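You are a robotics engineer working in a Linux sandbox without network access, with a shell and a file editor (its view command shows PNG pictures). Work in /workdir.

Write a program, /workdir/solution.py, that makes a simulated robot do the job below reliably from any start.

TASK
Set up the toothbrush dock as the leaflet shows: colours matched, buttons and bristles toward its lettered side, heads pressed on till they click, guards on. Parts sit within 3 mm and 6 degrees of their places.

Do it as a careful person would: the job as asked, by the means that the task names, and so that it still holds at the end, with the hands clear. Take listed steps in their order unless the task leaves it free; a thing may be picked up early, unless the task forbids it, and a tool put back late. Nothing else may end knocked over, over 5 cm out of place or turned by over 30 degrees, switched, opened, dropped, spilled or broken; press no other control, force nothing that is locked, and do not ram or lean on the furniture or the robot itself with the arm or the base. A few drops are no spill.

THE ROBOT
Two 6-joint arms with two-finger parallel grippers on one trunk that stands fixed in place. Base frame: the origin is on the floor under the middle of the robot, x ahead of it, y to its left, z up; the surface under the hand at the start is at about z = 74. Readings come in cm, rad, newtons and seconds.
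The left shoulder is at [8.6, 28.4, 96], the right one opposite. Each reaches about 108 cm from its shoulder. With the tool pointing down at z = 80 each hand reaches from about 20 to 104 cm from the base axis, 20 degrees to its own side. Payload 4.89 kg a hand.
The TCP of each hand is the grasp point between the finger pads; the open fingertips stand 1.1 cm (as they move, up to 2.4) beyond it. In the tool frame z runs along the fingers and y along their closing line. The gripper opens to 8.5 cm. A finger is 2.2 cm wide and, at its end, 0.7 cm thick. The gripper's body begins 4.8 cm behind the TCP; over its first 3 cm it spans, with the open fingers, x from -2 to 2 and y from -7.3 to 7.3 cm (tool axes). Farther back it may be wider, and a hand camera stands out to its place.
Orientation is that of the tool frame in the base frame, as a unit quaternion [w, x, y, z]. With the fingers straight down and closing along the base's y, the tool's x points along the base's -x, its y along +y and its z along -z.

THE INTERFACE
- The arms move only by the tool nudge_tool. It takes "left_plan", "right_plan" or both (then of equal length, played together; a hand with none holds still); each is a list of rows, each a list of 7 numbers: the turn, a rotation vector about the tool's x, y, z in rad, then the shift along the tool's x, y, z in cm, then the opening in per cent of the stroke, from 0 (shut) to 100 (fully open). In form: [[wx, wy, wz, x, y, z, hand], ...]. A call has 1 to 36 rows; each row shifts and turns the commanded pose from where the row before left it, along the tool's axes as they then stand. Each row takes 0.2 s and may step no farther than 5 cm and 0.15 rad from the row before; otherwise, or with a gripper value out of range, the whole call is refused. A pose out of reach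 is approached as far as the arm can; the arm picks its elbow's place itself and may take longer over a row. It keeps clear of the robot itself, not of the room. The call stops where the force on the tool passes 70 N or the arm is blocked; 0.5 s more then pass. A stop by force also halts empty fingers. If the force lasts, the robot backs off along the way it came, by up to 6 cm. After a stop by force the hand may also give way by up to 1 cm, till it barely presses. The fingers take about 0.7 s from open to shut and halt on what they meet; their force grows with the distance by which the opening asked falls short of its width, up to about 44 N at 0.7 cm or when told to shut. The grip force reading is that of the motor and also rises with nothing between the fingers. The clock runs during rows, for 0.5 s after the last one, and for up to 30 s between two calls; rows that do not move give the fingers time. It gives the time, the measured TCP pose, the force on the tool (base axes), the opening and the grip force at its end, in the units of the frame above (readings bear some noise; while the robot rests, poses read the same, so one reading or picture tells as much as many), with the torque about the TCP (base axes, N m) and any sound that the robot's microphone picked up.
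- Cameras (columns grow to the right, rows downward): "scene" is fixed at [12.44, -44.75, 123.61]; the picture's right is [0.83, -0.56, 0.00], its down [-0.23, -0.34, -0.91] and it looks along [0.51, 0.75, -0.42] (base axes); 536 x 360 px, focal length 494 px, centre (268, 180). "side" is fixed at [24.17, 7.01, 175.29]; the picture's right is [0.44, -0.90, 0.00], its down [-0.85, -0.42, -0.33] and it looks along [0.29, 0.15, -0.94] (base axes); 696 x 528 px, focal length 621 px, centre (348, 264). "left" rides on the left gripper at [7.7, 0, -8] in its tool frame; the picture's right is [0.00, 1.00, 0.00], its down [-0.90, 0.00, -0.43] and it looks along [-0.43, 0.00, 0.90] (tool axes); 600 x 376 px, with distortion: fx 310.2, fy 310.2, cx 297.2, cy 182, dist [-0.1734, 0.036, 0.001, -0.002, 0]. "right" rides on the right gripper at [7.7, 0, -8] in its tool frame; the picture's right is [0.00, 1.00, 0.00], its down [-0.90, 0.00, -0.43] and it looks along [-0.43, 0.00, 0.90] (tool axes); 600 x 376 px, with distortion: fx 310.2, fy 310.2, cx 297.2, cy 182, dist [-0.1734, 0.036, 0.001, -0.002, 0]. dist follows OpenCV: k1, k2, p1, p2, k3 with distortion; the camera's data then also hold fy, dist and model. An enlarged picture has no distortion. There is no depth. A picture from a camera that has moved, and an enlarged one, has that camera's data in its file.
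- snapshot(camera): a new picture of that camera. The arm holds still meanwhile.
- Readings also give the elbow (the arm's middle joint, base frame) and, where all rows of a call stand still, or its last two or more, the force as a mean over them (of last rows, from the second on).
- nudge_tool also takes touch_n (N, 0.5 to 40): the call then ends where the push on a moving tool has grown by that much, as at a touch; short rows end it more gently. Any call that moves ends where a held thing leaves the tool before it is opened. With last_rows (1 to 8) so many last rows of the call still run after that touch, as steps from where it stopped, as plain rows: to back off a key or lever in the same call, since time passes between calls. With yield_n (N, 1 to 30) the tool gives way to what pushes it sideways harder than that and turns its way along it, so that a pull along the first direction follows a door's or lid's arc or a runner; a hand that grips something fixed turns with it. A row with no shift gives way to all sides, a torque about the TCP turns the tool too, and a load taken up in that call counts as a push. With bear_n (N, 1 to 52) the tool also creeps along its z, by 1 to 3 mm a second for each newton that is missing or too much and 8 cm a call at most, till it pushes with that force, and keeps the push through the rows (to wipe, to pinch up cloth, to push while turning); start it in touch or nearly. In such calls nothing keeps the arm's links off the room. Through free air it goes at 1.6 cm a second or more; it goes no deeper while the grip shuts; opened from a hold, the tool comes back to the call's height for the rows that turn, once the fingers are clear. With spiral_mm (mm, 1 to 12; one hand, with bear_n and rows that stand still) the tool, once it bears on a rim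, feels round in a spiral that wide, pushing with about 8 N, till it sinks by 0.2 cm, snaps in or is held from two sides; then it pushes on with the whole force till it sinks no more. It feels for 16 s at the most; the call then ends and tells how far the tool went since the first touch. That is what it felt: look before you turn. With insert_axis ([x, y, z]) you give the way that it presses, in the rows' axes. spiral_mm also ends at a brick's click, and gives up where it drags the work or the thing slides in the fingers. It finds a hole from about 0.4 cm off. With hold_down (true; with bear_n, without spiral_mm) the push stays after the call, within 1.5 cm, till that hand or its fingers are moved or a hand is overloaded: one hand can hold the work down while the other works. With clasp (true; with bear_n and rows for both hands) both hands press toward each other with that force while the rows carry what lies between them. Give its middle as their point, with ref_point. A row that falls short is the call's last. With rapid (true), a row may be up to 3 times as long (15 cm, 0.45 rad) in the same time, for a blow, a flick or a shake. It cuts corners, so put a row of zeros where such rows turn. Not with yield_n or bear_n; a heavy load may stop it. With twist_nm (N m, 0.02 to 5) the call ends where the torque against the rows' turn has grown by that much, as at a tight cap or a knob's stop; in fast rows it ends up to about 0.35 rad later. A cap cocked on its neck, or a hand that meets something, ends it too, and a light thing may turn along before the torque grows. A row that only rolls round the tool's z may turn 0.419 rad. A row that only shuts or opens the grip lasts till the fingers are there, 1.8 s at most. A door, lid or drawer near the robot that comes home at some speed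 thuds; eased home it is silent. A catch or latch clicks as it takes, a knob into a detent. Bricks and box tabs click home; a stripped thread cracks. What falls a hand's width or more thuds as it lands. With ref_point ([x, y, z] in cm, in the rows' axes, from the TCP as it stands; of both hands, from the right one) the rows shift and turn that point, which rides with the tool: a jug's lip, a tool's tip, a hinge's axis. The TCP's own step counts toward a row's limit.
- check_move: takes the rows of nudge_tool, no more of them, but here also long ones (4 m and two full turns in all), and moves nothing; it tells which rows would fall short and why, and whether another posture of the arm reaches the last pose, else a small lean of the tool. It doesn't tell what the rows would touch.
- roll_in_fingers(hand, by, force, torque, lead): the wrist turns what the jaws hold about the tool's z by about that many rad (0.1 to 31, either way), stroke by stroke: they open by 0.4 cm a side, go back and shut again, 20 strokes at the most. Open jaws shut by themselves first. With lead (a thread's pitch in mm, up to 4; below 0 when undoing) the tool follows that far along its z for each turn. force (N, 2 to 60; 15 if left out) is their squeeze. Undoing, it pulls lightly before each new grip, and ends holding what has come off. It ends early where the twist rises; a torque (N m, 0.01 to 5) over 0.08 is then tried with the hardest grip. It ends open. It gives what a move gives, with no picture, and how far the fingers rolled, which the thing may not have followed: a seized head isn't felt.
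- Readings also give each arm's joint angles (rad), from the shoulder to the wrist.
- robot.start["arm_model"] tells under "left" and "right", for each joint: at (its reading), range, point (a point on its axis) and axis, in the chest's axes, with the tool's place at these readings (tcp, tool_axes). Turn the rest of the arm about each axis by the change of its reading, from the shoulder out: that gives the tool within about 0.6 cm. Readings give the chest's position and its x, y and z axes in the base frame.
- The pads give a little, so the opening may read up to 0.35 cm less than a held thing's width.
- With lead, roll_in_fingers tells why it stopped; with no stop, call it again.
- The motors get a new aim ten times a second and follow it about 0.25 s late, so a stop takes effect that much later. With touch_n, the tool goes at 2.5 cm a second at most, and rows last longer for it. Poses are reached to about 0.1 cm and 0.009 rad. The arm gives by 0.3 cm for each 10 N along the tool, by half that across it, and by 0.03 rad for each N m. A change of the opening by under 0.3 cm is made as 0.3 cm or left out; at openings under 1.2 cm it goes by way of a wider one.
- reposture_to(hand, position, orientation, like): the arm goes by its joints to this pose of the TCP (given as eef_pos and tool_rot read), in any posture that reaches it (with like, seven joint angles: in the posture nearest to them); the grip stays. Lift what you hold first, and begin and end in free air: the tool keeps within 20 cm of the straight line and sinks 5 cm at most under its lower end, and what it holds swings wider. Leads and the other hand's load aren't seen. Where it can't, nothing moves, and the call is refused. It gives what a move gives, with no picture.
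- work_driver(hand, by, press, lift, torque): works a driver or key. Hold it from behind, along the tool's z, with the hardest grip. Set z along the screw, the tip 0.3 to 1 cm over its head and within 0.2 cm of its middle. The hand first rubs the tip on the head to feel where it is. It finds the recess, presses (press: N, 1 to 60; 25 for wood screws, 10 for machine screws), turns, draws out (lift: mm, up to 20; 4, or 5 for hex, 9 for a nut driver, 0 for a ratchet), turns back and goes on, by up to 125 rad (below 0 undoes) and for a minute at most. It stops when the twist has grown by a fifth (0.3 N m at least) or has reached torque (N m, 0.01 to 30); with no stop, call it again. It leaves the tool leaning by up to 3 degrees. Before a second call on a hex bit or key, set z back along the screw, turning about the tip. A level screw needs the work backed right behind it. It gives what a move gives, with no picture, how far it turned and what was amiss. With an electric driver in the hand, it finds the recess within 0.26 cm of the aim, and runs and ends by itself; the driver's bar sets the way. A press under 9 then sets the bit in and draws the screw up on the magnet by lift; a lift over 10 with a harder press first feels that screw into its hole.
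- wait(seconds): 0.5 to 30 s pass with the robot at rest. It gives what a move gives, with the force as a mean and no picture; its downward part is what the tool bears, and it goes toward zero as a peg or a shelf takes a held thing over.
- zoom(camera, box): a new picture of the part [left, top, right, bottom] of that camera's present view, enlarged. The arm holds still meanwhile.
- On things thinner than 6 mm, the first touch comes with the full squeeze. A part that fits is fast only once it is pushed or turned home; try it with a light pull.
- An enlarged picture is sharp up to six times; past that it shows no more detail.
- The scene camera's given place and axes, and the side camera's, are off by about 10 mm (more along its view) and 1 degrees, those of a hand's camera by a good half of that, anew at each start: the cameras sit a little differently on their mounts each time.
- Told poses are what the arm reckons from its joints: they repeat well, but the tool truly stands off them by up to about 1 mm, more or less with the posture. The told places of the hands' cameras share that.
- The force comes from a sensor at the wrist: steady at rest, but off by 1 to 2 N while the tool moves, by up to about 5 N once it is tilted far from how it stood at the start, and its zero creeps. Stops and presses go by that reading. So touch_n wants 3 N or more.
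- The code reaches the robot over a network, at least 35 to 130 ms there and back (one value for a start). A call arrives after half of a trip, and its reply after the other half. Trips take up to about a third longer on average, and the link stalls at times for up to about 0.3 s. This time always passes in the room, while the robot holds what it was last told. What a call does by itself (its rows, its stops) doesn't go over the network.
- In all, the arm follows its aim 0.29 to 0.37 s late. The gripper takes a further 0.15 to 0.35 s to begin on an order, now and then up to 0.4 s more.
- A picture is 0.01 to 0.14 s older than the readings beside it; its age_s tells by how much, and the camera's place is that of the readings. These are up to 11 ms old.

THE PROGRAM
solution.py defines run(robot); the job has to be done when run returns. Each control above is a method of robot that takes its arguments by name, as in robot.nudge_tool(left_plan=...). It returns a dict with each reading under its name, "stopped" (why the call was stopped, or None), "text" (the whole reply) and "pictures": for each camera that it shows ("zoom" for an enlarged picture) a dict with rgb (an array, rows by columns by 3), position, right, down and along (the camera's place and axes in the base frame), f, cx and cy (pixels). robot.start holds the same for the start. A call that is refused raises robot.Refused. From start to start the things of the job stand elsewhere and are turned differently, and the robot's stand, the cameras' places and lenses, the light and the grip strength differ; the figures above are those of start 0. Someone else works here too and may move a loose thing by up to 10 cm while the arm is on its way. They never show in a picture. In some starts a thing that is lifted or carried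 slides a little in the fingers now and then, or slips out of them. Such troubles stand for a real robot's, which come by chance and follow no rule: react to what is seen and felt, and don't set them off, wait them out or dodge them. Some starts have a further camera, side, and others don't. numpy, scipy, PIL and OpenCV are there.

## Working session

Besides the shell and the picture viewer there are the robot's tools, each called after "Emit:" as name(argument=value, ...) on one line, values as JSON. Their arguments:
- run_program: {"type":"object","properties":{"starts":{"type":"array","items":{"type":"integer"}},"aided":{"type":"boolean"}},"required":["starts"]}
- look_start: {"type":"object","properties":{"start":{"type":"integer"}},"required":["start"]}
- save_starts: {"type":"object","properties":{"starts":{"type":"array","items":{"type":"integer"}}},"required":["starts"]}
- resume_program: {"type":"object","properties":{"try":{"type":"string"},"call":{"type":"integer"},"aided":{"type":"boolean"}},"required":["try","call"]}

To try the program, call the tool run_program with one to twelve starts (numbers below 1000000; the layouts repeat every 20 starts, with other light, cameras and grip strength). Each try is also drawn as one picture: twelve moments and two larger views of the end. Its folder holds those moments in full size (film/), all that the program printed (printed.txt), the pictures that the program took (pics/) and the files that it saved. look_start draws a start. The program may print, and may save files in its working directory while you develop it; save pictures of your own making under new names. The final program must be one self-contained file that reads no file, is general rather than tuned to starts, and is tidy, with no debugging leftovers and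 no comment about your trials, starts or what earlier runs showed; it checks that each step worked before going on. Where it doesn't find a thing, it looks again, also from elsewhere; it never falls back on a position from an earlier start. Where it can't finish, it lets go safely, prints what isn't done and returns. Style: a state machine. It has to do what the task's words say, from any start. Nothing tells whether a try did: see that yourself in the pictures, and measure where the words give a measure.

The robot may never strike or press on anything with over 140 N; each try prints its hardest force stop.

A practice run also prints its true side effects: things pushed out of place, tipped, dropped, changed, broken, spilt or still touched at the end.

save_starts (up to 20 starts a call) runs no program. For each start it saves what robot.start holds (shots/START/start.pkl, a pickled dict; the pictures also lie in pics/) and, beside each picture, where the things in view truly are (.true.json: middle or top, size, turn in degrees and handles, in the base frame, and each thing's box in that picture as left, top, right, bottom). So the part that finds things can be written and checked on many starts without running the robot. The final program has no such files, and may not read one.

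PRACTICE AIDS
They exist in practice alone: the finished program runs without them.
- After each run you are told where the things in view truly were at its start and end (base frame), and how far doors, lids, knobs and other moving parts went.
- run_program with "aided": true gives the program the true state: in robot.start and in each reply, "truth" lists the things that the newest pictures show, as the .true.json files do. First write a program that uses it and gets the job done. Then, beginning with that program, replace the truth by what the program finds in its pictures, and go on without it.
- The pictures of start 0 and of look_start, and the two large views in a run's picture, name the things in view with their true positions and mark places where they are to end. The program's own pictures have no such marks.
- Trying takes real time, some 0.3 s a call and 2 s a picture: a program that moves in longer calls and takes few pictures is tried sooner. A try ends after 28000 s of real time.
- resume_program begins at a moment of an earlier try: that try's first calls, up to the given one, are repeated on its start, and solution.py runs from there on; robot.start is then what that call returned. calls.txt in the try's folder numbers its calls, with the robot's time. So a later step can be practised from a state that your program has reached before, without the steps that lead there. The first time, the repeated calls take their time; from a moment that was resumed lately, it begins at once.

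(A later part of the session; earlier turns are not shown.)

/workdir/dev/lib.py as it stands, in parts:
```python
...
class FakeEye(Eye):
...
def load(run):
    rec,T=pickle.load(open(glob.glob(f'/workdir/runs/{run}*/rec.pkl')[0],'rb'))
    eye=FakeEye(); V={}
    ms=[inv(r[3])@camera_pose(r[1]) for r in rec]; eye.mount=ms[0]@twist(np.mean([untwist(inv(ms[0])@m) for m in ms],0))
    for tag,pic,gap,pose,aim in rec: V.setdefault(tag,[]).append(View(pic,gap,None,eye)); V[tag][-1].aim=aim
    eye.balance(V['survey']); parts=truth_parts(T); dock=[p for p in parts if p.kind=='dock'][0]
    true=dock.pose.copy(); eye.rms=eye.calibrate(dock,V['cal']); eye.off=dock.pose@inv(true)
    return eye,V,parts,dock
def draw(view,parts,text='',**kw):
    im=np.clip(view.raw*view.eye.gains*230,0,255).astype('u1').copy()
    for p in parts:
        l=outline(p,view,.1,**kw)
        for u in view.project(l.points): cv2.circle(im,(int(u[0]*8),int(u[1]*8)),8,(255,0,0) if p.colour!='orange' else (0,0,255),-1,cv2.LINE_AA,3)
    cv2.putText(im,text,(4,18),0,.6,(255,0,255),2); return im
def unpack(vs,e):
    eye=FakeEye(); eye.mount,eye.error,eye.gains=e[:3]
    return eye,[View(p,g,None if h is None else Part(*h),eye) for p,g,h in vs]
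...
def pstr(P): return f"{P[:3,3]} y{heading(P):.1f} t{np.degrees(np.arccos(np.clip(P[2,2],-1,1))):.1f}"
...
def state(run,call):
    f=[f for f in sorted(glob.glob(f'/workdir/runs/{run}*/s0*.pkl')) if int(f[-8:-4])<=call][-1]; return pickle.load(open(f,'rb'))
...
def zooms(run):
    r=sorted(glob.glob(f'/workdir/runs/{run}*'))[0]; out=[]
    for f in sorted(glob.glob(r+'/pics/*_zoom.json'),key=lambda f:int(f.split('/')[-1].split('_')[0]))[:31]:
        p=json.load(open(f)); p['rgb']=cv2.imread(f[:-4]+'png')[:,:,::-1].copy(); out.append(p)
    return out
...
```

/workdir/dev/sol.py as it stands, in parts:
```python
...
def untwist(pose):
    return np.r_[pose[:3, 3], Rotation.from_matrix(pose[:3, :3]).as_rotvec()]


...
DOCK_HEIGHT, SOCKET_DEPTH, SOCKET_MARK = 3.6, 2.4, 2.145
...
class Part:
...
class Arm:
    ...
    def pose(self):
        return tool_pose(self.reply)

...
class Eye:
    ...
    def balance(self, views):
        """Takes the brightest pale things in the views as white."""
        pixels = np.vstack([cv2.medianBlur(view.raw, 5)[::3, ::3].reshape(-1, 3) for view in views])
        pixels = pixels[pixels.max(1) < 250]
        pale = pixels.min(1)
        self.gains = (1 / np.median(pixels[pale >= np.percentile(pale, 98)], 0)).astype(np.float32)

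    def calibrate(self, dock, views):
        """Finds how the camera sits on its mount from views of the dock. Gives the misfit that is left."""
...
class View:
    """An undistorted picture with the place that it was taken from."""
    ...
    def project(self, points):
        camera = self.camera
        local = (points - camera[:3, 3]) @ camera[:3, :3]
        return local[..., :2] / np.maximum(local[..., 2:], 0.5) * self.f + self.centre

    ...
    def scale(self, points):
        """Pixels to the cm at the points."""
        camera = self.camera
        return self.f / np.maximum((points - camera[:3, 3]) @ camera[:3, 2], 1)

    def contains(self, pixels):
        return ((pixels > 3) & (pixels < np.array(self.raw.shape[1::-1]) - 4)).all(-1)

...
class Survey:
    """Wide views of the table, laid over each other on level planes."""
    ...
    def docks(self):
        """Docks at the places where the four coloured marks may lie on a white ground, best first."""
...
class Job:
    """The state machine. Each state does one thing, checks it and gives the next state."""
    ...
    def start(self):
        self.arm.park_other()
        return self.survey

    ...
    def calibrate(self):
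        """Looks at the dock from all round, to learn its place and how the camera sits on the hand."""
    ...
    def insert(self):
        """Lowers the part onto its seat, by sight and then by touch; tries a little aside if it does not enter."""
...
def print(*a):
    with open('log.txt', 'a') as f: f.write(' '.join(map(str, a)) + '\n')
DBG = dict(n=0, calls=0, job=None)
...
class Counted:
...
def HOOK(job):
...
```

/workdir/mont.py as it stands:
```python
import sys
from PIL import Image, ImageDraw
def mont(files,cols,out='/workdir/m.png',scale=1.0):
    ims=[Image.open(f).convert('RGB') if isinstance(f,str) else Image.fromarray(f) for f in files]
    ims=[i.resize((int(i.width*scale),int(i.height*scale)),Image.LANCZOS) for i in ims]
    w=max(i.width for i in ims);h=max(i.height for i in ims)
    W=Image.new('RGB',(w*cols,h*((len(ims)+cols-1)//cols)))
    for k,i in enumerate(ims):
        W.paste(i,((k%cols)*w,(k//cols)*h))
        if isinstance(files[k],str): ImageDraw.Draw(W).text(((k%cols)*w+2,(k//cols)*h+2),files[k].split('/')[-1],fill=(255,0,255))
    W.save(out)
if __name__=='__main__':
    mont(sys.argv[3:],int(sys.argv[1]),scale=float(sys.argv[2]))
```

Emit:
run_program(starts=[40,41,42,43,44,45,46,47], aided=true)

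```text
start 40: the program ran to its end; ended at 2410 s after 825 calls; force stops 0; side effects: none; picture: runs/026_start40/film.png
truly, at the start (base frame, cm): toothbrush dock middle [53.1, 22.4, 75.8], turned -3.0 degrees; blue toothbrush handle middle [59.2, 48.6, 82.7], turned -96.0 degrees; blue marker ring middle [46.8, 53.5, 75.0], turned -128.0 degrees; bristle guard middle [60.2, -3.5, 75.7], turned -143.0 degrees; green toothbrush handle middle [60.3, 59.7, 82.7], turned -96.0 degrees; green marker ring middle [56.0, 53.3, 75.0], turned -102.0 degrees; bristle guard middle [51.9, 2.4, 75.7], turned 1.0 degrees; orange toothbrush handle middle [58.6, 43.0, 82.7], turned -96.0 degrees; orange marker ring middle [58.4, 71.8, 74.4], turned -109.0 degrees; bristle guard middle [55.1, -5.6, 75.7], turned -169.0 degrees; purple toothbrush handle middle [59.8, 54.1, 82.7], turned -96.0 degrees; purple marker ring middle [51.5, 52.8, 75.0], turned 138.0 degrees; bristle guard middle [60.1, 2.9, 75.7], turned -58.0 degrees; brush head middle [64.5, 3.7, 78.4], turned -89.0 degrees; brush head middle [64.7, -1.7, 78.4], turned -89.0 degrees; brush head middle [64.8, -7.1, 78.4], turned -89.0 degrees
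truly, at the end (base frame, cm): toothbrush dock middle [53.1, 22.4, 75.8], turned -3.0 degrees; blue toothbrush handle middle [44.0, 22.9, 83.3], turned -4.0 degrees; blue marker ring middle [44.0, 22.8, 89.1], turned -133.0 degrees; bristle guard middle [60.1, -3.3, 75.7], turned -142.0 degrees; green toothbrush handle middle [50.1, 22.6, 83.3], turned -5.0 degrees; green marker ring middle [50.2, 22.6, 89.1], turned -105.0 degrees; bristle guard middle [51.7, 2.5, 75.7], turned 2.0 degrees; orange toothbrush handle middle [56.1, 22.3, 83.3], turned -4.0 degrees; orange marker ring middle [56.1, 22.3, 89.1], turned -174.0 degrees; bristle guard middle [55.0, -5.5, 75.7], turned -168.0 degrees; purple toothbrush handle middle [62.1, 22.0, 83.3], turned -4.0 degrees; purple marker ring middle [62.1, 21.9, 89.1], turned 104.0 degrees; bristle guard middle [59.9, 3.1, 75.7], turned -57.0 degrees; brush head middle [58.4, 16.9, 74.8], turned 86.0 degrees; brush head middle [62.1, 21.8, 93.3], turned -3.0 degrees; brush head middle [56.1, 22.1, 93.3], turned -3.0 degrees

start 41: the program ran to its end; ended at 1583 s after 620 calls; force stops 0; side effects: none; picture: runs/026_start41/film.png
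truly, at the start (base frame, cm): toothbrush dock middle [54.1, 24.0, 75.8], turned -180.0 degrees; blue toothbrush handle middle [62.8, 39.7, 82.7], turned -90.0 degrees; blue marker ring middle [52.4, 44.4, 75.0], turned -69.0 degrees; bristle guard middle [54.6, -24.9, 75.7], turned 50.0 degrees; green toothbrush handle middle [62.8, 50.9, 82.7], turned -90.0 degrees; green marker ring middle [58.6, 39.8, 75.0], turned -85.0 degrees; bristle guard middle [53.0, -6.1, 75.7], turned -127.0 degrees; orange toothbrush handle middle [62.8, 34.1, 82.7], turned -90.0 degrees; orange marker ring middle [57.2, 60.9, 74.4], turned -65.0 degrees; bristle guard middle [50.1, -21.4, 75.7], turned 165.0 degrees; purple toothbrush handle middle [62.8, 45.3, 82.7], turned -90.0 degrees; purple marker ring middle [50.4, 38.3, 75.0], turned 175.0 degrees; bristle guard middle [51.1, -10.0, 75.7], turned 162.0 degrees; brush head middle [64.2, -7.2, 78.4], turned -96.0 degrees; brush head middle [63.6, -12.5, 78.4], turned -96.0 degrees; brush head middle [63.1, -17.9, 78.4], turned -96.0 degrees
truly, at the end (base frame, cm): toothbrush dock middle [54.1, 24.0, 75.8], turned -180.0 degrees; blue toothbrush handle middle [63.1, 24.0, 83.3], turned 179.0 degrees; blue marker ring middle [63.2, 24.0, 89.1], turned -83.0 degrees; bristle guard middle [54.6, -24.9, 75.7], turned 50.0 degrees; green toothbrush handle middle [57.1, 24.1, 83.3], turned 180.0 degrees; green marker ring middle [57.1, 24.0, 89.1], turned -85.0 degrees; bristle guard middle [53.0, -6.1, 75.7], turned -127.0 degrees; orange toothbrush handle middle [51.0, 24.0, 83.3], turned -180.0 degrees; orange marker ring middle [51.1, 24.0, 89.1], turned -65.0 degrees; bristle guard middle [50.1, -21.4, 75.7], turned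 165.0 degrees; purple toothbrush handle middle [45.1, 23.9, 83.3], turned 170.0 degrees; purple marker ring middle [45.1, 23.9, 89.1], turned 158.0 degrees; bristle guard middle [51.1, -10.0, 75.7], turned 162.0 degrees; brush head middle [61.1, 5.9, 77.8], turned -180.0 degrees; brush head middle [45.1, 24.2, 93.7], turned 171.0 degrees; brush head middle [43.1, 18.1, 74.7], turned -14.0 degrees

start 42: the program ran to its end; ended at 2594 s after 926 calls; force stops 0; side effects: none; picture: runs/026_start42/film.png
truly, at the start (base frame, cm): toothbrush dock middle [68.0, 19.6, 75.8], turned 138.0 degrees; blue toothbrush handle middle [72.8, 44.7, 82.7], turned -90.0 degrees; blue marker ring middle [68.5, 57.1, 75.0], turned -165.0 degrees; bristle guard middle [58.2, -9.1, 75.7], turned 95.0 degrees; green toothbrush handle middle [72.8, 55.9, 82.7], turned -90.0 degrees; green marker ring middle [67.4, 40.7, 75.0], turned -2.0 degrees; bristle guard middle [64.3, -18.5, 75.7], turned -120.0 degrees; orange toothbrush handle middle [72.8, 39.1, 82.7], turned -90.0 degrees; orange marker ring middle [55.4, 51.8, 74.4], turned 77.0 degrees; bristle guard middle [66.0, -4.7, 75.7], turned 23.0 degrees; purple toothbrush handle middle [72.8, 50.3, 82.7], turned -90.0 degrees; purple marker ring middle [69.0, 51.1, 75.0], turned -80.0 degrees; bristle guard middle [75.6, -4.5, 75.7], turned -74.0 degrees; brush head middle [72.3, -1.8, 78.4], turned -100.0 degrees; brush head middle [71.3, -7.1, 78.4], turned -100.0 degrees; brush head middle [70.4, -12.4, 78.4], turned -100.0 degrees
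truly, at the end (base frame, cm): toothbrush dock middle [68.0, 19.6, 75.8], turned 138.0 degrees; blue toothbrush handle middle [74.6, 13.6, 83.3], turned 138.0 degrees; blue marker ring middle [74.6, 13.5, 89.1], turned 168.0 degrees; bristle guard middle [58.2, -9.5, 75.7], turned 94.0 degrees; green toothbrush handle middle [70.2, 17.6, 83.3], turned 138.0 degrees; green marker ring middle [70.3, 17.6, 89.1], turned -15.0 degrees; bristle guard middle [64.1, -19.0, 75.7], turned -121.0 degrees; orange toothbrush handle middle [65.8, 21.6, 83.3], turned 137.0 degrees; orange marker ring middle [65.9, 21.6, 89.1], turned 50.0 degrees; bristle guard middle [66.0, -5.2, 75.7], turned 22.0 degrees; purple toothbrush handle middle [61.3, 25.7, 83.3], turned 136.0 degrees; purple marker ring middle [61.2, 25.7, 89.1], turned -88.0 degrees; bristle guard middle [75.6, -5.1, 75.7], turned -75.0 degrees; brush head middle [61.4, 25.8, 93.3], turned 138.0 degrees; brush head middle [60.9, 68.8, 74.8], turned 109.0 degrees; brush head middle [64.7, 78.1, 74.7], turned -114.0 degrees

start 43: the program ran to its end; ended at 2287 s after 794 calls; force stops 0; side effects: none; picture: runs/026_start43/film.png
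truly, at the start (base frame, cm): toothbrush dock middle [62.3, 19.3, 75.8], turned 33.0 degrees; blue toothbrush handle middle [62.2, 44.7, 82.7], turned -87.0 degrees; blue marker ring middle [50.4, 50.1, 75.0], turned -9.0 degrees; bristle guard middle [56.9, -5.1, 75.7], turned 117.0 degrees; green toothbrush handle middle [61.5, 55.9, 82.7], turned -87.0 degrees; green marker ring middle [62.4, 33.9, 74.4], turned 134.0 degrees; bristle guard middle [50.8, 0.6, 75.7], turned 119.0 degrees; orange toothbrush handle middle [62.5, 39.2, 82.7], turned -87.0 degrees; orange marker ring middle [54.9, 52.3, 75.0], turned -46.0 degrees; bristle guard middle [53.1, -11.3, 75.7], turned -84.0 degrees; purple toothbrush handle middle [61.9, 50.3, 82.7], turned -87.0 degrees; purple marker ring middle [50.6, 41.4, 75.0], turned -163.0 degrees; bristle guard middle [53.0, -6.1, 75.7], turned 142.0 degrees; brush head middle [62.1, -1.4, 78.4], turned -90.0 degrees; brush head middle [62.1, -6.8, 78.4], turned -90.0 degrees; brush head middle [62.1, -12.2, 78.4], turned -90.0 degrees
truly, at the end (base frame, cm): toothbrush dock middle [62.3, 19.3, 75.8], turned 33.0 degrees; blue toothbrush handle middle [54.6, 14.4, 83.3], turned 31.0 degrees; blue marker ring middle [54.7, 14.4, 89.1], turned -36.0 degrees; bristle guard middle [56.9, -5.1, 75.7], turned 117.0 degrees; green toothbrush handle middle [59.8, 17.6, 83.3], turned 33.0 degrees; green marker ring middle [59.8, 17.6, 89.1], turned -148.0 degrees; bristle guard middle [50.8, 0.6, 75.7], turned 119.0 degrees; orange toothbrush handle middle [64.8, 20.9, 83.3], turned 31.0 degrees; orange marker ring middle [64.9, 20.9, 89.1], turned -58.0 degrees; bristle guard middle [53.1, -11.3, 75.7], turned -84.0 degrees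; purple toothbrush handle middle [69.9, 24.1, 83.3], turned 33.0 degrees; purple marker ring middle [69.9, 24.2, 89.1], turned -176.0 degrees; bristle guard middle [53.0, -6.1, 75.7], turned 142.0 degrees; brush head middle [69.9, 23.9, 94.8], turned 37.0 degrees; brush head middle [62.0, 35.6, 75.4], turned 36.0 degrees; brush head middle [69.5, 21.7, 81.4], turned 25.0 degrees

start 44: the program ran to its end; ended at 2263 s after 843 calls; force stops 0; side effects: brush head on the floor; picture: runs/026_start44/film.png
truly, at the start (base frame, cm): toothbrush dock middle [70.9, 24.0, 75.8], turned -170.0 degrees; blue toothbrush handle middle [77.8, 49.7, 82.7], turned -90.0 degrees; blue marker ring middle [65.6, 49.4, 75.0], turned 35.0 degrees; bristle guard middle [80.6, -11.3, 75.7], turned -20.0 degrees; green toothbrush handle middle [77.8, 60.9, 82.7], turned -90.0 degrees; green marker ring middle [64.6, 45.8, 75.0], turned 1.0 degrees; bristle guard middle [70.2, -3.4, 75.7], turned -122.0 degrees; orange toothbrush handle middle [77.8, 44.1, 82.7], turned -90.0 degrees; orange marker ring middle [60.0, 67.6, 74.4], turned -178.0 degrees; bristle guard middle [70.9, -15.1, 75.7], turned 76.0 degrees; purple toothbrush handle middle [77.8, 55.3, 82.7], turned -90.0 degrees; purple marker ring middle [73.8, 55.6, 75.0], turned -176.0 degrees; bristle guard middle [66.8, -16.0, 75.7], turned -13.0 degrees; brush head middle [74.5, 3.0, 78.4], turned -81.0 degrees; brush head middle [75.4, -2.4, 78.4], turned -81.0 degrees; brush head middle [76.2, -7.7, 78.4], turned -81.0 degrees
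truly, at the end (base frame, cm): toothbrush dock middle [70.9, 24.0, 75.8], turned -170.0 degrees; blue toothbrush handle middle [79.8, 25.6, 83.3], turned -171.0 degrees; blue marker ring middle [79.8, 25.6, 89.1], turned 30.0 degrees; bristle guard middle [80.6, -11.3, 75.7], turned -20.0 degrees; green toothbrush handle middle [73.8, 24.6, 83.3], turned -167.0 degrees; green marker ring middle [73.8, 24.6, 89.1], turned -4.0 degrees; bristle guard middle [70.2, -3.4, 75.7], turned -122.0 degrees; orange toothbrush handle middle [68.0, 23.5, 83.3], turned -170.0 degrees; orange marker ring middle [68.1, 23.5, 89.1], turned 161.0 degrees; bristle guard middle [70.9, -15.1, 75.7], turned 76.0 degrees; purple toothbrush handle middle [62.1, 22.5, 83.3], turned -168.0 degrees; purple marker ring middle [62.1, 22.5, 89.1], turned -180.0 degrees; bristle guard middle [66.8, -16.0, 75.7], turned -13.0 degrees; brush head middle [79.8, 25.8, 93.3], turned -170.0 degrees; brush head middle [73.8, 24.8, 93.3], turned -170.0 degrees; brush head middle [45.7, 73.0, 0.8], turned 99.0 degrees

start 45: the program ran to its end; ended at 2207 s after 794 calls; force stops 0; side effects: none; picture: runs/026_start45/film.png
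truly, at the start (base frame, cm): toothbrush dock middle [69.3, 8.8, 75.8], turned 37.0 degrees; blue toothbrush handle middle [70.2, 33.3, 82.7], turned -95.0 degrees; blue marker ring middle [65.1, 32.2, 75.0], turned 172.0 degrees; bristle guard middle [67.5, -15.2, 75.7], turned -171.0 degrees; green toothbrush handle middle [71.1, 44.5, 82.7], turned -95.0 degrees; green marker ring middle [64.6, 37.0, 75.0], turned -83.0 degrees; bristle guard middle [66.8, -10.5, 75.7], turned -71.0 degrees; orange toothbrush handle middle [69.8, 27.7, 82.7], turned -95.0 degrees; orange marker ring middle [62.1, 46.4, 75.0], turned -180.0 degrees; bristle guard middle [69.5, -29.1, 75.7], turned 35.0 degrees; purple toothbrush handle middle [70.7, 38.9, 82.7], turned -95.0 degrees; purple marker ring middle [62.2, 27.0, 75.0], turned -118.0 degrees; bristle guard middle [60.6, -20.8, 75.7], turned -28.0 degrees; brush head middle [72.0, -11.5, 78.4], turned -86.0 degrees; brush head middle [72.4, -16.8, 78.4], turned -86.0 degrees; brush head middle [72.7, -22.2, 78.4], turned -86.0 degrees
truly, at the end (base frame, cm): toothbrush dock middle [69.3, 8.8, 75.8], turned 37.0 degrees; blue toothbrush handle middle [62.1, 3.4, 83.3], turned 37.0 degrees; blue marker ring middle [62.1, 3.4, 89.1], turned 118.0 degrees; bristle guard middle [67.5, -15.2, 75.7], turned -171.0 degrees; green toothbrush handle middle [66.9, 7.0, 83.3], turned 38.0 degrees; green marker ring middle [66.9, 6.9, 89.1], turned -136.0 degrees; bristle guard middle [66.9, -10.6, 75.7], turned -75.0 degrees; orange toothbrush handle middle [71.7, 10.6, 83.3], turned 37.0 degrees; orange marker ring middle [71.8, 10.7, 89.1], turned -128.0 degrees; bristle guard middle [69.5, -29.1, 75.7], turned 35.0 degrees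; purple toothbrush handle middle [76.5, 14.3, 83.3], turned 38.0 degrees; purple marker ring middle [76.5, 14.3, 89.1], turned -35.0 degrees; bristle guard middle [60.6, -20.8, 75.7], turned -28.0 degrees; brush head middle [76.6, 14.0, 94.8], turned 34.0 degrees; brush head middle [65.3, -4.7, 74.8], turned 56.0 degrees; brush head middle [68.0, -5.4, 75.7], turned 12.0 degrees

start 46: the program ran to its end; ended at 1719 s after 623 calls; force stops 0; side effects: none; picture: runs/026_start46/film.png
truly, at the start (base frame, cm): toothbrush dock middle [54.5, 18.6, 75.8], turned -155.0 degrees; blue toothbrush handle middle [57.8, 39.7, 82.7], turned -90.0 degrees; blue marker ring middle [53.1, 31.6, 75.0], turned -14.0 degrees; bristle guard middle [45.4, -17.9, 75.7], turned 76.0 degrees; green toothbrush handle middle [57.8, 50.9, 82.7], turned -90.0 degrees; green marker ring middle [53.3, 41.8, 75.0], turned 106.0 degrees; bristle guard middle [60.5, -14.3, 75.7], turned -166.0 degrees; orange toothbrush handle middle [57.8, 34.1, 82.7], turned -90.0 degrees; orange marker ring middle [50.9, 67.1, 74.4], turned 25.0 degrees; bristle guard middle [51.5, -8.0, 75.7], turned -126.0 degrees; purple toothbrush handle middle [57.8, 45.3, 82.7], turned -90.0 degrees; purple marker ring middle [44.5, 38.9, 75.0], turned -34.0 degrees; bristle guard middle [51.5, -19.3, 75.7], turned -91.0 degrees; brush head middle [57.1, -6.4, 78.4], turned -90.0 degrees; brush head middle [57.1, -11.8, 78.4], turned -90.0 degrees; brush head middle [57.1, -17.2, 78.4], turned -90.0 degrees
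truly, at the end (base frame, cm): toothbrush dock middle [54.5, 18.6, 75.8], turned -155.0 degrees; blue toothbrush handle middle [62.7, 22.4, 83.3], turned -154.0 degrees; blue marker ring middle [62.7, 22.3, 89.1], turned 55.0 degrees; bristle guard middle [45.4, -17.9, 75.7], turned 76.0 degrees; green toothbrush handle middle [57.2, 19.9, 83.3], turned -155.0 degrees; green marker ring middle [57.2, 19.9, 89.1], turned 101.0 degrees; bristle guard middle [60.5, -14.3, 75.7], turned -166.0 degrees; orange toothbrush handle middle [51.8, 17.4, 83.3], turned -157.0 degrees; orange marker ring middle [51.8, 17.4, 89.1], turned -70.0 degrees; bristle guard middle [51.5, -8.0, 75.7], turned -126.0 degrees; purple toothbrush handle middle [46.2, 14.9, 83.3], turned -155.0 degrees; purple marker ring middle [46.3, 14.9, 89.1], turned -55.0 degrees; bristle guard middle [51.5, -19.3, 75.7], turned -91.0 degrees; brush head middle [47.4, 12.7, 81.4], turned -149.0 degrees; brush head middle [46.5, 16.4, 94.5], turned -158.0 degrees; brush head middle [38.9, 9.4, 74.7], turned -2.0 degrees

start 47: the program ran to its end; ended at 1993 s after 689 calls; force stops 0; side effects: brush head on the floor; picture: runs/026_start47/film.png
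truly, at the start (base frame, cm): toothbrush dock middle [71.3, 14.8, 75.8], turned 174.0 degrees; blue toothbrush handle middle [77.8, 44.7, 82.7], turned -90.0 degrees; blue marker ring middle [69.4, 43.9, 75.0], turned -23.0 degrees; bristle guard middle [75.7, 1.2, 75.7], turned -64.0 degrees; green toothbrush handle middle [77.8, 55.9, 82.7], turned -90.0 degrees; green marker ring middle [59.2, 38.2, 74.4], turned 83.0 degrees; bristle guard middle [72.5, -14.9, 75.7], turned 149.0 degrees; orange toothbrush handle middle [77.8, 39.1, 82.7], turned -90.0 degrees; orange marker ring middle [65.9, 62.5, 74.4], turned -164.0 degrees; bristle guard middle [66.7, -14.3, 75.7], turned 1.0 degrees; purple toothbrush handle middle [77.8, 50.3, 82.7], turned -90.0 degrees; purple marker ring middle [64.4, 47.3, 75.0], turned -75.0 degrees; bristle guard middle [61.3, -23.7, 75.1], turned 176.0 degrees; brush head middle [79.3, -1.6, 78.4], turned -96.0 degrees; brush head middle [78.8, -6.9, 78.4], turned -96.0 degrees; brush head middle [78.3, -12.3, 78.4], turned -96.0 degrees
truly, at the end (base frame, cm): toothbrush dock middle [71.3, 14.8, 75.8], turned 175.0 degrees; blue toothbrush handle middle [80.3, 13.9, 83.3], turned 174.0 degrees; blue marker ring middle [80.3, 14.0, 89.1], turned -38.0 degrees; bristle guard middle [75.7, 1.2, 75.7], turned -64.0 degrees; green toothbrush handle middle [74.3, 14.5, 83.3], turned 174.0 degrees; green marker ring middle [74.4, 14.5, 89.1], turned 84.0 degrees; bristle guard middle [72.5, -14.9, 75.7], turned 149.0 degrees; orange toothbrush handle middle [68.4, 15.1, 83.3], turned 173.0 degrees; orange marker ring middle [68.4, 15.1, 89.1], turned 126.0 degrees; bristle guard middle [66.7, -14.3, 75.7], turned 1.0 degrees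; purple toothbrush handle middle [62.4, 15.6, 83.3], turned 176.0 degrees; purple marker ring middle [62.4, 15.6, 89.1], turned -92.0 degrees; bristle guard middle [61.3, -23.7, 75.1], turned 176.0 degrees; brush head middle [69.0, 4.9, 75.3], turned 13.0 degrees; brush head middle [42.5, 70.1, 0.7], turned -164.0 degrees; brush head middle [62.2, 10.3, 74.7], turned -10.0 degrees
```

```bash
cd /workdir; for s in 40 41 42 43 44 45 46 47; do echo "== $s"; grep -E "INJECTED|HEAD|^[a-z_]+: |Not done: the head" runs/026_start$s/log.txt | sed "s/'name': 'brush head', //; s/, 'box.*in dock/ in dock/" | cut -c1-210; done
```

```text
== 40
   INJECTED drop of head at [ 6.39  9.86 26.34]
   INJECTED drop of head at [ 7.44 10.36 26.32]
   INJECTED drop of head at [ 9.51 10.47 26.44]
   INJECTED drop of head at [ 7.41 10.   26.3 ]
   HEAD 0 {'centre': [58.4, 16.9, 74.8], 'size': [1.5, 1.9, 7.6], 'yaw': 86.0, 'tilt': 93, 'foot_top_z': [73.6, 76.1]} in dock [ 5.13  5.63 -2.84]
   HEAD 1 {'centre': [72.2, 21.5, 74.7], 'size': [1.5, 1.9, 7.6], 'yaw': -45.0, 'tilt': 92, 'foot_top_z': [73.9, 75.5]} in dock [-0.23 19.16 -2.94]
   HEAD 2 {'centre': [65.7, 6.5, 75.7], 'size': [1.5, 1.9, 7.6], 'yaw': 40.0, 'tilt': 99, 'foot_top_z': [74.4, 77.1]} in dock [15.11 13.5  -1.94]
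choose: no head can be reached
choose: no head can be reached
choose: no head can be reached
choose: no head can be reached
Not done: the head at the blue socket is not in its place.
Not done: the head at the green socket is not in its place.
== 41
approach: the purple ring is not where it was
   INJECTED drop of head at [ 0.24  8.99 24.34]
   INJECTED drop of head at [-7.53  4.33 26.35]
   INJECTED drop of head at [ 0.14  9.11 24.45]
   INJECTED drop of head at [ 0.09  9.   24.36]
   HEAD 0 {'centre': [50.7, 11.9, 74.8], 'size': [1.5, 1.9, 7.6], 'yaw': 2.0, 'tilt': 86, 'foot_top_z': [73.6, 76.1]} in dock [-12.06   3.42  -2.77]
   HEAD 1 {'centre': [45.0, 24.3, 94.1], 'size': [1.5, 1.9, 7.6], 'yaw': -180.0, 'tilt': 2, 'foot_top_z': [90.3, 97.9]} in dock [ 0.38  9.05 16.53]
   HEAD 2 {'centre': [43.1, 18.1, 74.7], 'size': [1.5, 1.9, 7.6], 'yaw': -14.0, 'tilt': 92, 'foot_top_z': [73.9, 75.5]} in dock [-5.81 10.99 -2.87]
carry: stopped in row 2 (left hand): the force on the tool changed by as much as was asked; the commanded pose now lies on the row's line, as far along as the tool got
insert: the purple ringed handle is not where it was
insert: the purple ringed handle is not where it was
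insert: the purple ringed handle is not where it was
Not done: the head at the blue socket is not in its place.
Not done: the head at the green socket is not in its place.
Not done: the head at the orange socket is not in its place.
Not done: the head at the purple socket is not in its place.
== 42
pick: the fingers did not close on the purple ring
   INJECTED drop of head at [ -6.27 -12.93  26.37]
   INJECTED drop of head at [ -5.44 -12.55  26.5 ]
   INJECTED drop of head at [ -7.53 -13.06  26.47]
   INJECTED drop of head at [ -5.53 -11.66  26.38]
   HEAD 0 {'centre': [70.9, 5.1, 75.5], 'size': [1.5, 1.9, 7.6], 'yaw': 129.0, 'tilt': 82, 'foot_top_z': [73.9, 77.0]} in dock [ -8.82 -11.91  -2.01]
   HEAD 1 {'centre': [79.1, 3.8, 74.8], 'size': [1.5, 1.9, 7.6], 'yaw': 103.0, 'tilt': 86, 'foot_top_z': [73.6, 76.1]} in dock [ -4.3  -18.88  -2.71]
   HEAD 2 {'centre': [78.5, 5.4, 75.6], 'size': [1.5, 1.9, 7.6], 'yaw': 161.0, 'tilt': 77, 'foot_top_z': [74.0, 77.3]} in dock [ -3.52 -17.36  -1.91]
approach: the head is not where it was
take_stock: no head is found
take_stock: no head is found
carry: stopped in row 6 (left hand): the held thing left the tool; the commanded pose is now the measured one
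Not done: the head at the blue socket is not in its place.
Not done: the head at the green socket is not in its place.
Not done: the head at the orange socket is not in its place.
== 43
pick: the fingers did not close on the purple ring
   INJECTED drop of head at [ 0.24  9.   22.11]
   INJECTED drop of head at [ 0.24  9.   26.29]
   INJECTED drop of head at [ 4.38  4.95 26.46]
   INJECTED drop of head at [ 3.74  5.48 26.45]
   HEAD 0 {'centre': [69.9, 23.9, 94.8], 'size': [1.5, 1.9, 7.6], 'yaw': 37.0, 'tilt': 3, 'foot_top_z': [90.9, 98.6]} in dock [ 0.21  8.92 17.24]
   HEAD 1 {'centre': [62.0, 35.6, 75.4], 'size': [1.5, 1.9, 7.6], 'yaw': 36.0, 'tilt': 90, 'foot_top_z': [74.2, 76.6]} in dock [-13.9    8.54  -2.16]
   HEAD 2 {'centre': [69.5, 21.7, 81.4], 'size': [1.5, 1.9, 7.6], 'yaw': 25.0, 'tilt': 0, 'foot_top_z': [77.6, 85.2]} in dock [1.85 7.4  3.84]
take_stock: no head is found
take_stock: no head is found
take_stock: no head is found
take_stock: no head is found
Not done: the head at the green socket is not in its place.
Not done: the head at the orange socket is not in its place.
Not done: the head at the purple socket is not in its place.
== 44
choose: no ring can be reached
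   INJECTED drop of head at [-4.04  7.27 26.38]
   INJECTED drop of head at [ 0.26  8.95 26.5 ]
   INJECTED drop of head at [ 0.24  8.92 24.6 ]
   INJECTED drop of head at [-3.43  7.81 26.47]
   HEAD 0 {'centre': [67.5, 15.3, 74.7], 'size': [1.5, 1.9, 7.6], 'yaw': 38.0, 'tilt': 92, 'foot_top_z': [73.9, 75.5]} in dock [-8.01  4.84 -2.88]
   HEAD 1 {'centre': [58.8, 11.2, 74.7], 'size': [1.5, 1.9, 7.6], 'yaw': 128.0, 'tilt': 92, 'foot_top_z': [73.9, 75.5]} in dock [-10.53  14.12  -2.88]
   HEAD 2 {'centre': [45.7, 73.0, 0.8], 'size': [1.5, 1.9, 7.6], 'yaw': 99.0, 'tilt': 86, 'foot_top_z': [-0.4, 2.1]} in dock [ 52.61  16.26 -76.78]
take_stock: no head is found
take_stock: no head is found
take_stock: no head is found
take_stock: no head is found
Not done: the head at the orange socket is not in its place.
Not done: the head at the purple socket is not in its place.
== 45
   INJECTED drop of head at [ 0.15  8.93 19.99]
   INJECTED drop of head at [  4.13 -10.34  26.13]
   INJECTED drop of head at [  8.59 -12.51  26.39]
   INJECTED drop of head at [ 8.42 -9.08 26.42]
   HEAD 0 {'centre': [76.6, 14.0, 94.8], 'size': [1.5, 1.9, 7.6], 'yaw': 34.0, 'tilt': 1, 'foot_top_z': [91.0, 98.6]} in dock [ 0.17  8.91 17.2 ]
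   HEAD 1 {'centre': [66.1, -4.4, 74.8], 'size': [1.5, 1.9, 7.6], 'yaw': 67.0, 'tilt': 86, 'foot_top_z': [73.6, 76.0]} in dock [  8.5  -10.56  -2.8 ]
   HEAD 2 {'centre': [69.1, -5.1, 76.1], 'size': [1.5, 1.9, 7.6], 'yaw': 161.0, 'tilt': 90, 'foot_top_z': [74.9, 77.2]} in dock [10.87 -8.6  -1.5 ]
pick: the fingers did not close on the head
Not done: the head at the blue socket is not in its place.
Not done: the head at the green socket is not in its place.
Not done: the head at the orange socket is not in its place.
Not done: the head at the purple socket is not in its place.
== 46
   INJECTED drop of head at [-4.12  8.78 26.45]
   INJECTED drop of head at [-2.95  9.35 26.44]
   INJECTED drop of head at [ 0.31  8.96 24.23]
   INJECTED drop of head at [ 0.25  8.91 24.26]
   HEAD 0 {'centre': [47.4, 12.7, 81.4], 'size': [1.5, 1.9, 7.6], 'yaw': -149.0, 'tilt': 0, 'foot_top_z': [77.6, 85.2]} in dock [-2.43  8.94  3.81]
   HEAD 1 {'centre': [46.5, 16.4, 94.5], 'size': [1.5, 1.9, 7.6], 'yaw': -158.0, 'tilt': 22, 'foot_top_z': [90.5, 98.5]} in dock [ 1.3   8.22 16.91]
   HEAD 2 {'centre': [38.9, 9.4, 74.7], 'size': [1.5, 1.9, 7.6], 'yaw': -2.0, 'tilt': 92, 'foot_top_z': [73.9, 75.5]} in dock [-1.9  18.05 -2.89]
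take_stock: the arm fell short
take_stock: the arm fell short
take_stock: there is no clear way
take_stock: there is no clear way
Not done: the head at the blue socket is not in its place.
Not done: the head at the green socket is not in its place.
Not done: the head at the orange socket is not in its place.
Not done: the head at the purple socket is not in its place.
== 47
   INJECTED drop of head at [-4.96  3.25 26.53]
   INJECTED drop of head at [ 0.17  9.02 24.24]
   INJECTED drop of head at [-0.78  8.43 26.45]
   INJECTED drop of head at [ 0.31  9.02 19.86]
   HEAD 0 {'centre': [66.9, 10.9, 81.4], 'size': [1.5, 1.9, 7.6], 'yaw': -158.0, 'tilt': 0, 'foot_top_z': [77.6, 85.2]} in dock [-4.24  4.04  3.86]
   HEAD 1 {'centre': [42.5, 70.1, 0.7], 'size': [1.5, 1.9, 7.6], 'yaw': -164.0, 'tilt': 92, 'foot_top_z': [-0.1, 1.5]} in dock [ 52.37  33.95 -76.84]
   HEAD 2 {'centre': [62.2, 10.0, 74.8], 'size': [1.5, 1.9, 7.6], 'yaw': -98.0, 'tilt': 94, 'foot_top_z': [73.6, 76.1]} in dock [-5.59  8.63 -2.74]
choose: no head can be reached
choose: no head can be reached
choose: no head can be reached
take_stock: no head is found
Not done: the head at the blue socket is not in its place.
Not done: the head at the green socket is not in its place.
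Not done: the head at the orange socket is not in its place.
Not done: the head at the purple socket is not in its place.
```

```bash
cd /workdir; python3 - <<'E'
import sys; sys.path.insert(0,'dev')
from lib import *
ims=[]
for f in sorted(glob.glob('runs/026_*/head*.pkl')):
    d=pickle.load(open(f,'rb')); eye,V=unpack(d['views'],d['eye'])
    if not V: continue
    v=V[0]; c=np.array(d['truth']['centre']); u=v.project(c); s=int(6*v.scale(c))
    im=draw(v,[]); im=cv2.getRectSubPix(im,(2*s,2*s),tuple(map(float,u))); im=cv2.resize(im,(240,240),interpolation=cv2.INTER_AREA)
    cv2.putText(im,f[14:16]+'/'+f[-5]+' t%d'%d['truth']['tilt'],(4,18),0,.6,(255,0,255),2); ims.append(im)
while len(ims)%6: ims.append(0*ims[0])
cv2.imwrite('m.png',np.vstack([np.hstack(ims[i:i+6]) for i in range(0,len(ims),6)])[:,:,::-1])
E
```

```text
(no output)
```

View /workdir/m.png

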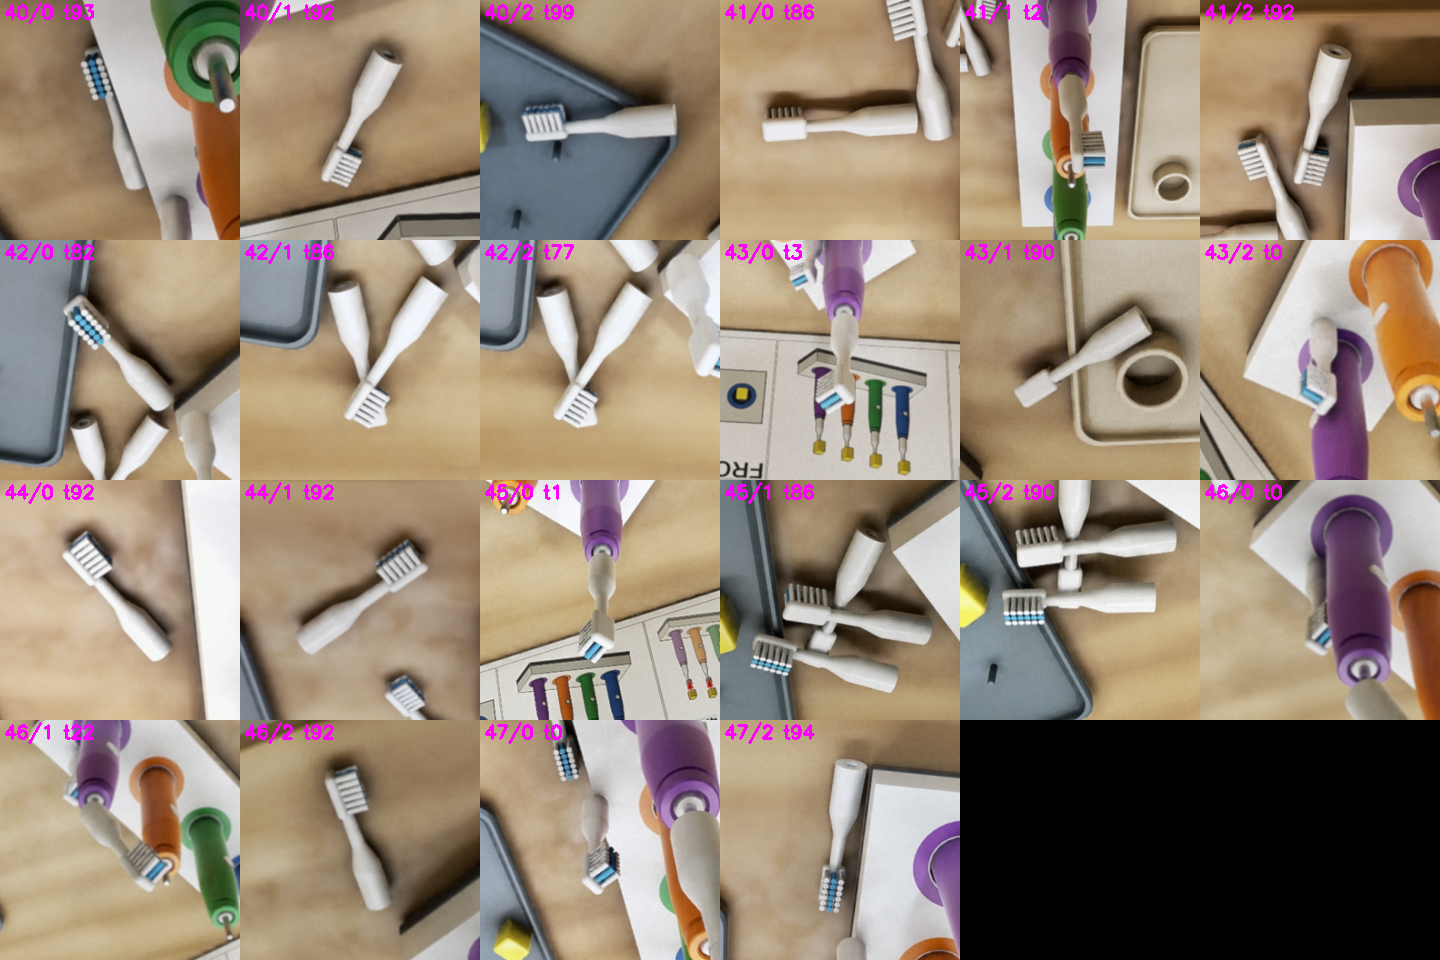

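```bash
cd /workdir; for s in 43 46 47; do ls runs/026_start$s/survey*.pkl | tr '\n' ' '; grep -n "dock_at" runs/026_start$s/log.txt | cut -c1-40 | tr '\n' ' '; echo; done; python3 - <<'E'
import sys; sys.path.insert(0,'dev')
from lib import *
rows=[]
for s,k in ((43,2),(46,0),(47,0)):
    d=pickle.load(open(f'runs/026_start{s}/head{k}.pkl','rb')); c=np.array(d['truth']['centre'])
    fs=sorted(glob.glob(f'runs/026_start{s}/survey*.pkl')); f=[f for f in fs if len(pickle.load(open(f,'rb'))[2])>=8][0]; print(f)
    vs,e,done=pickle.load(open(f,'rb')); eye,V=unpack(vs,e); ims=[]
    for v in V:
        u=v.project(c)
        if v.contains(u):
            im=cv2.getRectSubPix(draw(v,[]),(140,140),tuple(map(float,u))); ims.append(cv2.resize(im,(280,280),interpolation=cv2.INTER_CUBIC))
    print(len(ims),V[0].f,V[0].raw.shape); rows.append(np.hstack((ims+[0*ims[0]]*5)[:5]))
cv2.imwrite('m.png',np.vstack(rows)[:,:,::-1])
E
```

```text
runs/026_start43/survey1.pkl runs/026_start43/survey2.pkl runs/026_start43/survey3.pkl runs/026_start43/survey4.pkl runs/026_start43/survey5.pkl runs/026_start43/survey6.pkl 103:   #34 dock_at dock [62.28 19.3  77. 227:   #68 dock_at dock [62.26 19.29 77. 290:   #95 dock_at dock [62.25 19.28 77. 309:   #108 dock_at dock [62.26 19.29 77 333:   #126 dock_at dock [62.25 19.29 77 
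runs/026_start46/survey1.pkl runs/026_start46/survey2.pkl runs/026_start46/survey3.pkl runs/026_start46/survey4.pkl runs/026_start46/survey5.pkl 215:   #65 dock_at dock [54.52 18.63 77. 235:   #76 dock_at dock [54.53 18.64 77. 256:   #91 dock_at dock [54.51 18.64 77. 273:   #102 dock_at dock [54.54 18.6  77 
runs/026_start47/survey1.pkl runs/026_start47/survey2.pkl runs/026_start47/survey3.pkl runs/026_start47/survey4.pkl runs/026_start47/survey5.pkl 217:   #65 dock_at dock [71.32 14.74 77. 241:   #79 dock_at dock [71.31 14.73 77. 263:   #94 dock_at dock [71.3  14.72 77. 287:   #111 dock_at dock [71.29 14.72 77 
runs/026_start43/survey3.pkl
8 245.2 (377, 600, 3)
runs/026_start46/survey2.pkl
8 245.2 (377, 600, 3)
runs/026_start47/survey2.pkl
8 245.2 (377, 600, 3)
```

View /workdir/m.png

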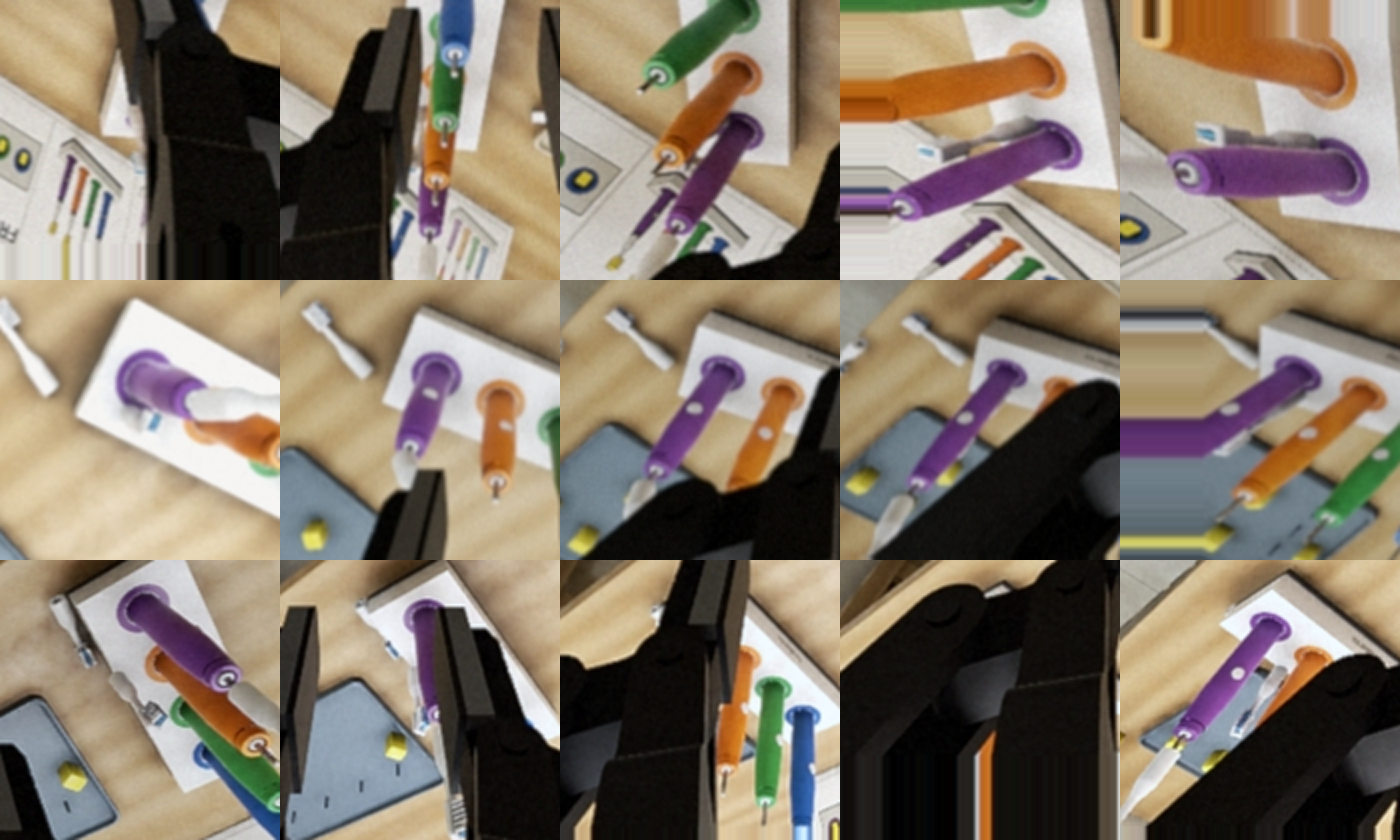

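```bash
cd /workdir
cat > dev/resume.py <<'E'


def run(robot):
    import glob
    c = Counted(robot); c.start = {**robot.start, **c.snapshot(camera='left')}
    job = DBG['job'] = Job(c); b, e = job.bench, job.eye
    key = None
    for f in sorted(glob.glob('/workdir/dev/states/*.pkl')):
        st = pickle.load(open(f, 'rb'))
        if abs(st['time'] - robot.start['time_s']) < 0.6: key = f; break
    print('state', key, robot.start['time_s'])
    b.done, b.tried, b.dock, b.table = set(st['done']), set(st['tried']), Part(*st['dock']), st['table']
    b.stands = [Part(*s) for s in st['stands']]; b.cabinet = b.dock.pose[0, 3] + 21
    e.mount, e.error, e.gains, e.pictures = st['eye'][:4]; job.calibrated = True
    job.arm.opening = st['opening']; job.counts['surveys'] = 1
    job.start = lambda: job.survey
    if 'HOOK' in globals(): HOOK(job)
    job.run()
E
cat > dev/mkstate.py <<'E'
"""mkstate.py RUN CALL : state for resuming RUN at CALL (last state saved at or before it)."""
import sys,os; sys.path.insert(0,'/workdir/dev')
from lib import *
run,call=sys.argv[1],int(sys.argv[2]); os.makedirs('/workdir/dev/states',exist_ok=True)
t=float(open(glob.glob(f'/workdir/runs/{run}*/calls.txt')[0]).read().split('\n')[call-1].split()[1])
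if glob.glob(f'/workdir/runs/{run}*/s0*.pkl'): st=state(run,call)
else:
    P=zooms(run); eye=FakeEye(); eye.mount=state('026_start41',100)['eye'][0]
    V=[View(p,8.5,None,eye) for p in P[:15]]; eye.balance(V[:8]); dock=Survey(V[:8]).docks()[0]; print('rms',eye.calibrate(dock,V[8:15]),pstr(dock.pose))
    st=dict(done=eval(sys.argv[3]),tried=set(),dock=('dock',None,dock.pose),table=dock.pose[2,3]-DOCK_HEIGHT,stands=state('026_start41',500)['stands'],eye=(eye.mount,eye.error,eye.gains,1),opening=35.)
st['time']=t; pickle.dump(st,open(f'/workdir/dev/states/{run}_{call}.pkl','wb')); print(t,sorted(st['done']),st['tried'],st['opening'])
E
for s in 40 43 46 47; do echo $s; grep -n "\] recover\|INJECTED\|\] finish" runs/026_start$s/log.txt | cut -c1-50 | tr '\n' '|'; echo; done; sed -n '441,446p' runs/025_start101/calls.txt; python3 - <<'E'
import sys; sys.path.insert(0,'/workdir/dev')
from lib import *
for r in ('026_start41','026_start43','026_start46'): print(untwist(state(r,100)['eye'][0]))
E
```

```text
40
188:   INJECTED drop of head at [ 6.39  9.86 26.34|197:   INJECTED drop of head at [ 7.44 10.36 26.32|206:   INJECTED drop of head at [ 9.51 10.47 26.44|215:   INJECTED drop of head at [ 7.41 10.   26.3 |217:[361 t830 cpu69] recover|335:[606 t1600 cpu274] recover|358:[685 t1886 cpu393] recover|378:[750 t2131 cpu486] recover|399:[824 t2399 cpu588] recover|402:[824 t2399 cpu588] finish|
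43
100:[183 t445 cpu43] recover|196:   INJECTED drop of head at [ 0.24  9.   22.11|204:   INJECTED drop of head at [ 0.24  9.   26.29|213:   INJECTED drop of head at [ 4.38  4.95 26.46|222:   INJECTED drop of head at [ 3.74  5.48 26.45|224:[414 t935 cpu87] recover|287:[564 t1419 cpu249] recover|306:[636 t1656 cpu329] recover|330:[721 t2007 cpu484] recover|350:[793 t2277 cpu595] recover|353:[793 t2277 cpu595] finish|
46
185:   INJECTED drop of head at [-4.12  8.78 26.45|194:   INJECTED drop of head at [-2.95  9.35 26.44|203:   INJECTED drop of head at [ 0.31  8.96 24.23|211:   INJECTED drop of head at [ 0.25  8.91 24.26|212:[363 t839 cpu68] recover|232:[440 t1096 cpu150] recover|253:[522 t1394 cpu245] recover|270:[586 t1600 cpu313] recover|281:[622 t1708 cpu347] recover|284:[622 t1708 cpu347] finish|
47
185:   INJECTED drop of head at [-4.96  3.25 26.53|194:   INJECTED drop of head at [ 0.17  9.02 24.24|204:   INJECTED drop of head at [-0.78  8.43 26.45|213:   INJECTED drop of head at [ 0.31  9.02 19.86|214:[360 t861 cpu70] recover|238:[441 t1108 cpu158] recover|260:[523 t1411 cpu260] recover|284:[613 t1727 cpu350] recover|305:[688 t1982 cpu418] recover|308:[688 t1982 cpu418] finish|
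441 988.2 s nudge_tool
442 989.4 s nudge_tool
443 990.9 s nudge_tool
444 992.1 s nudge_tool
445 993.2 s nudge_tool
446 996.8 s nudge_tool
[ 7.662 -0.034 -8.013 -0.35  -0.348  1.543]
[ 7.725 -0.037 -8.031 -0.348 -0.348  1.542]
[ 7.644 -0.018 -8.016 -0.349 -0.349  1.542]
```

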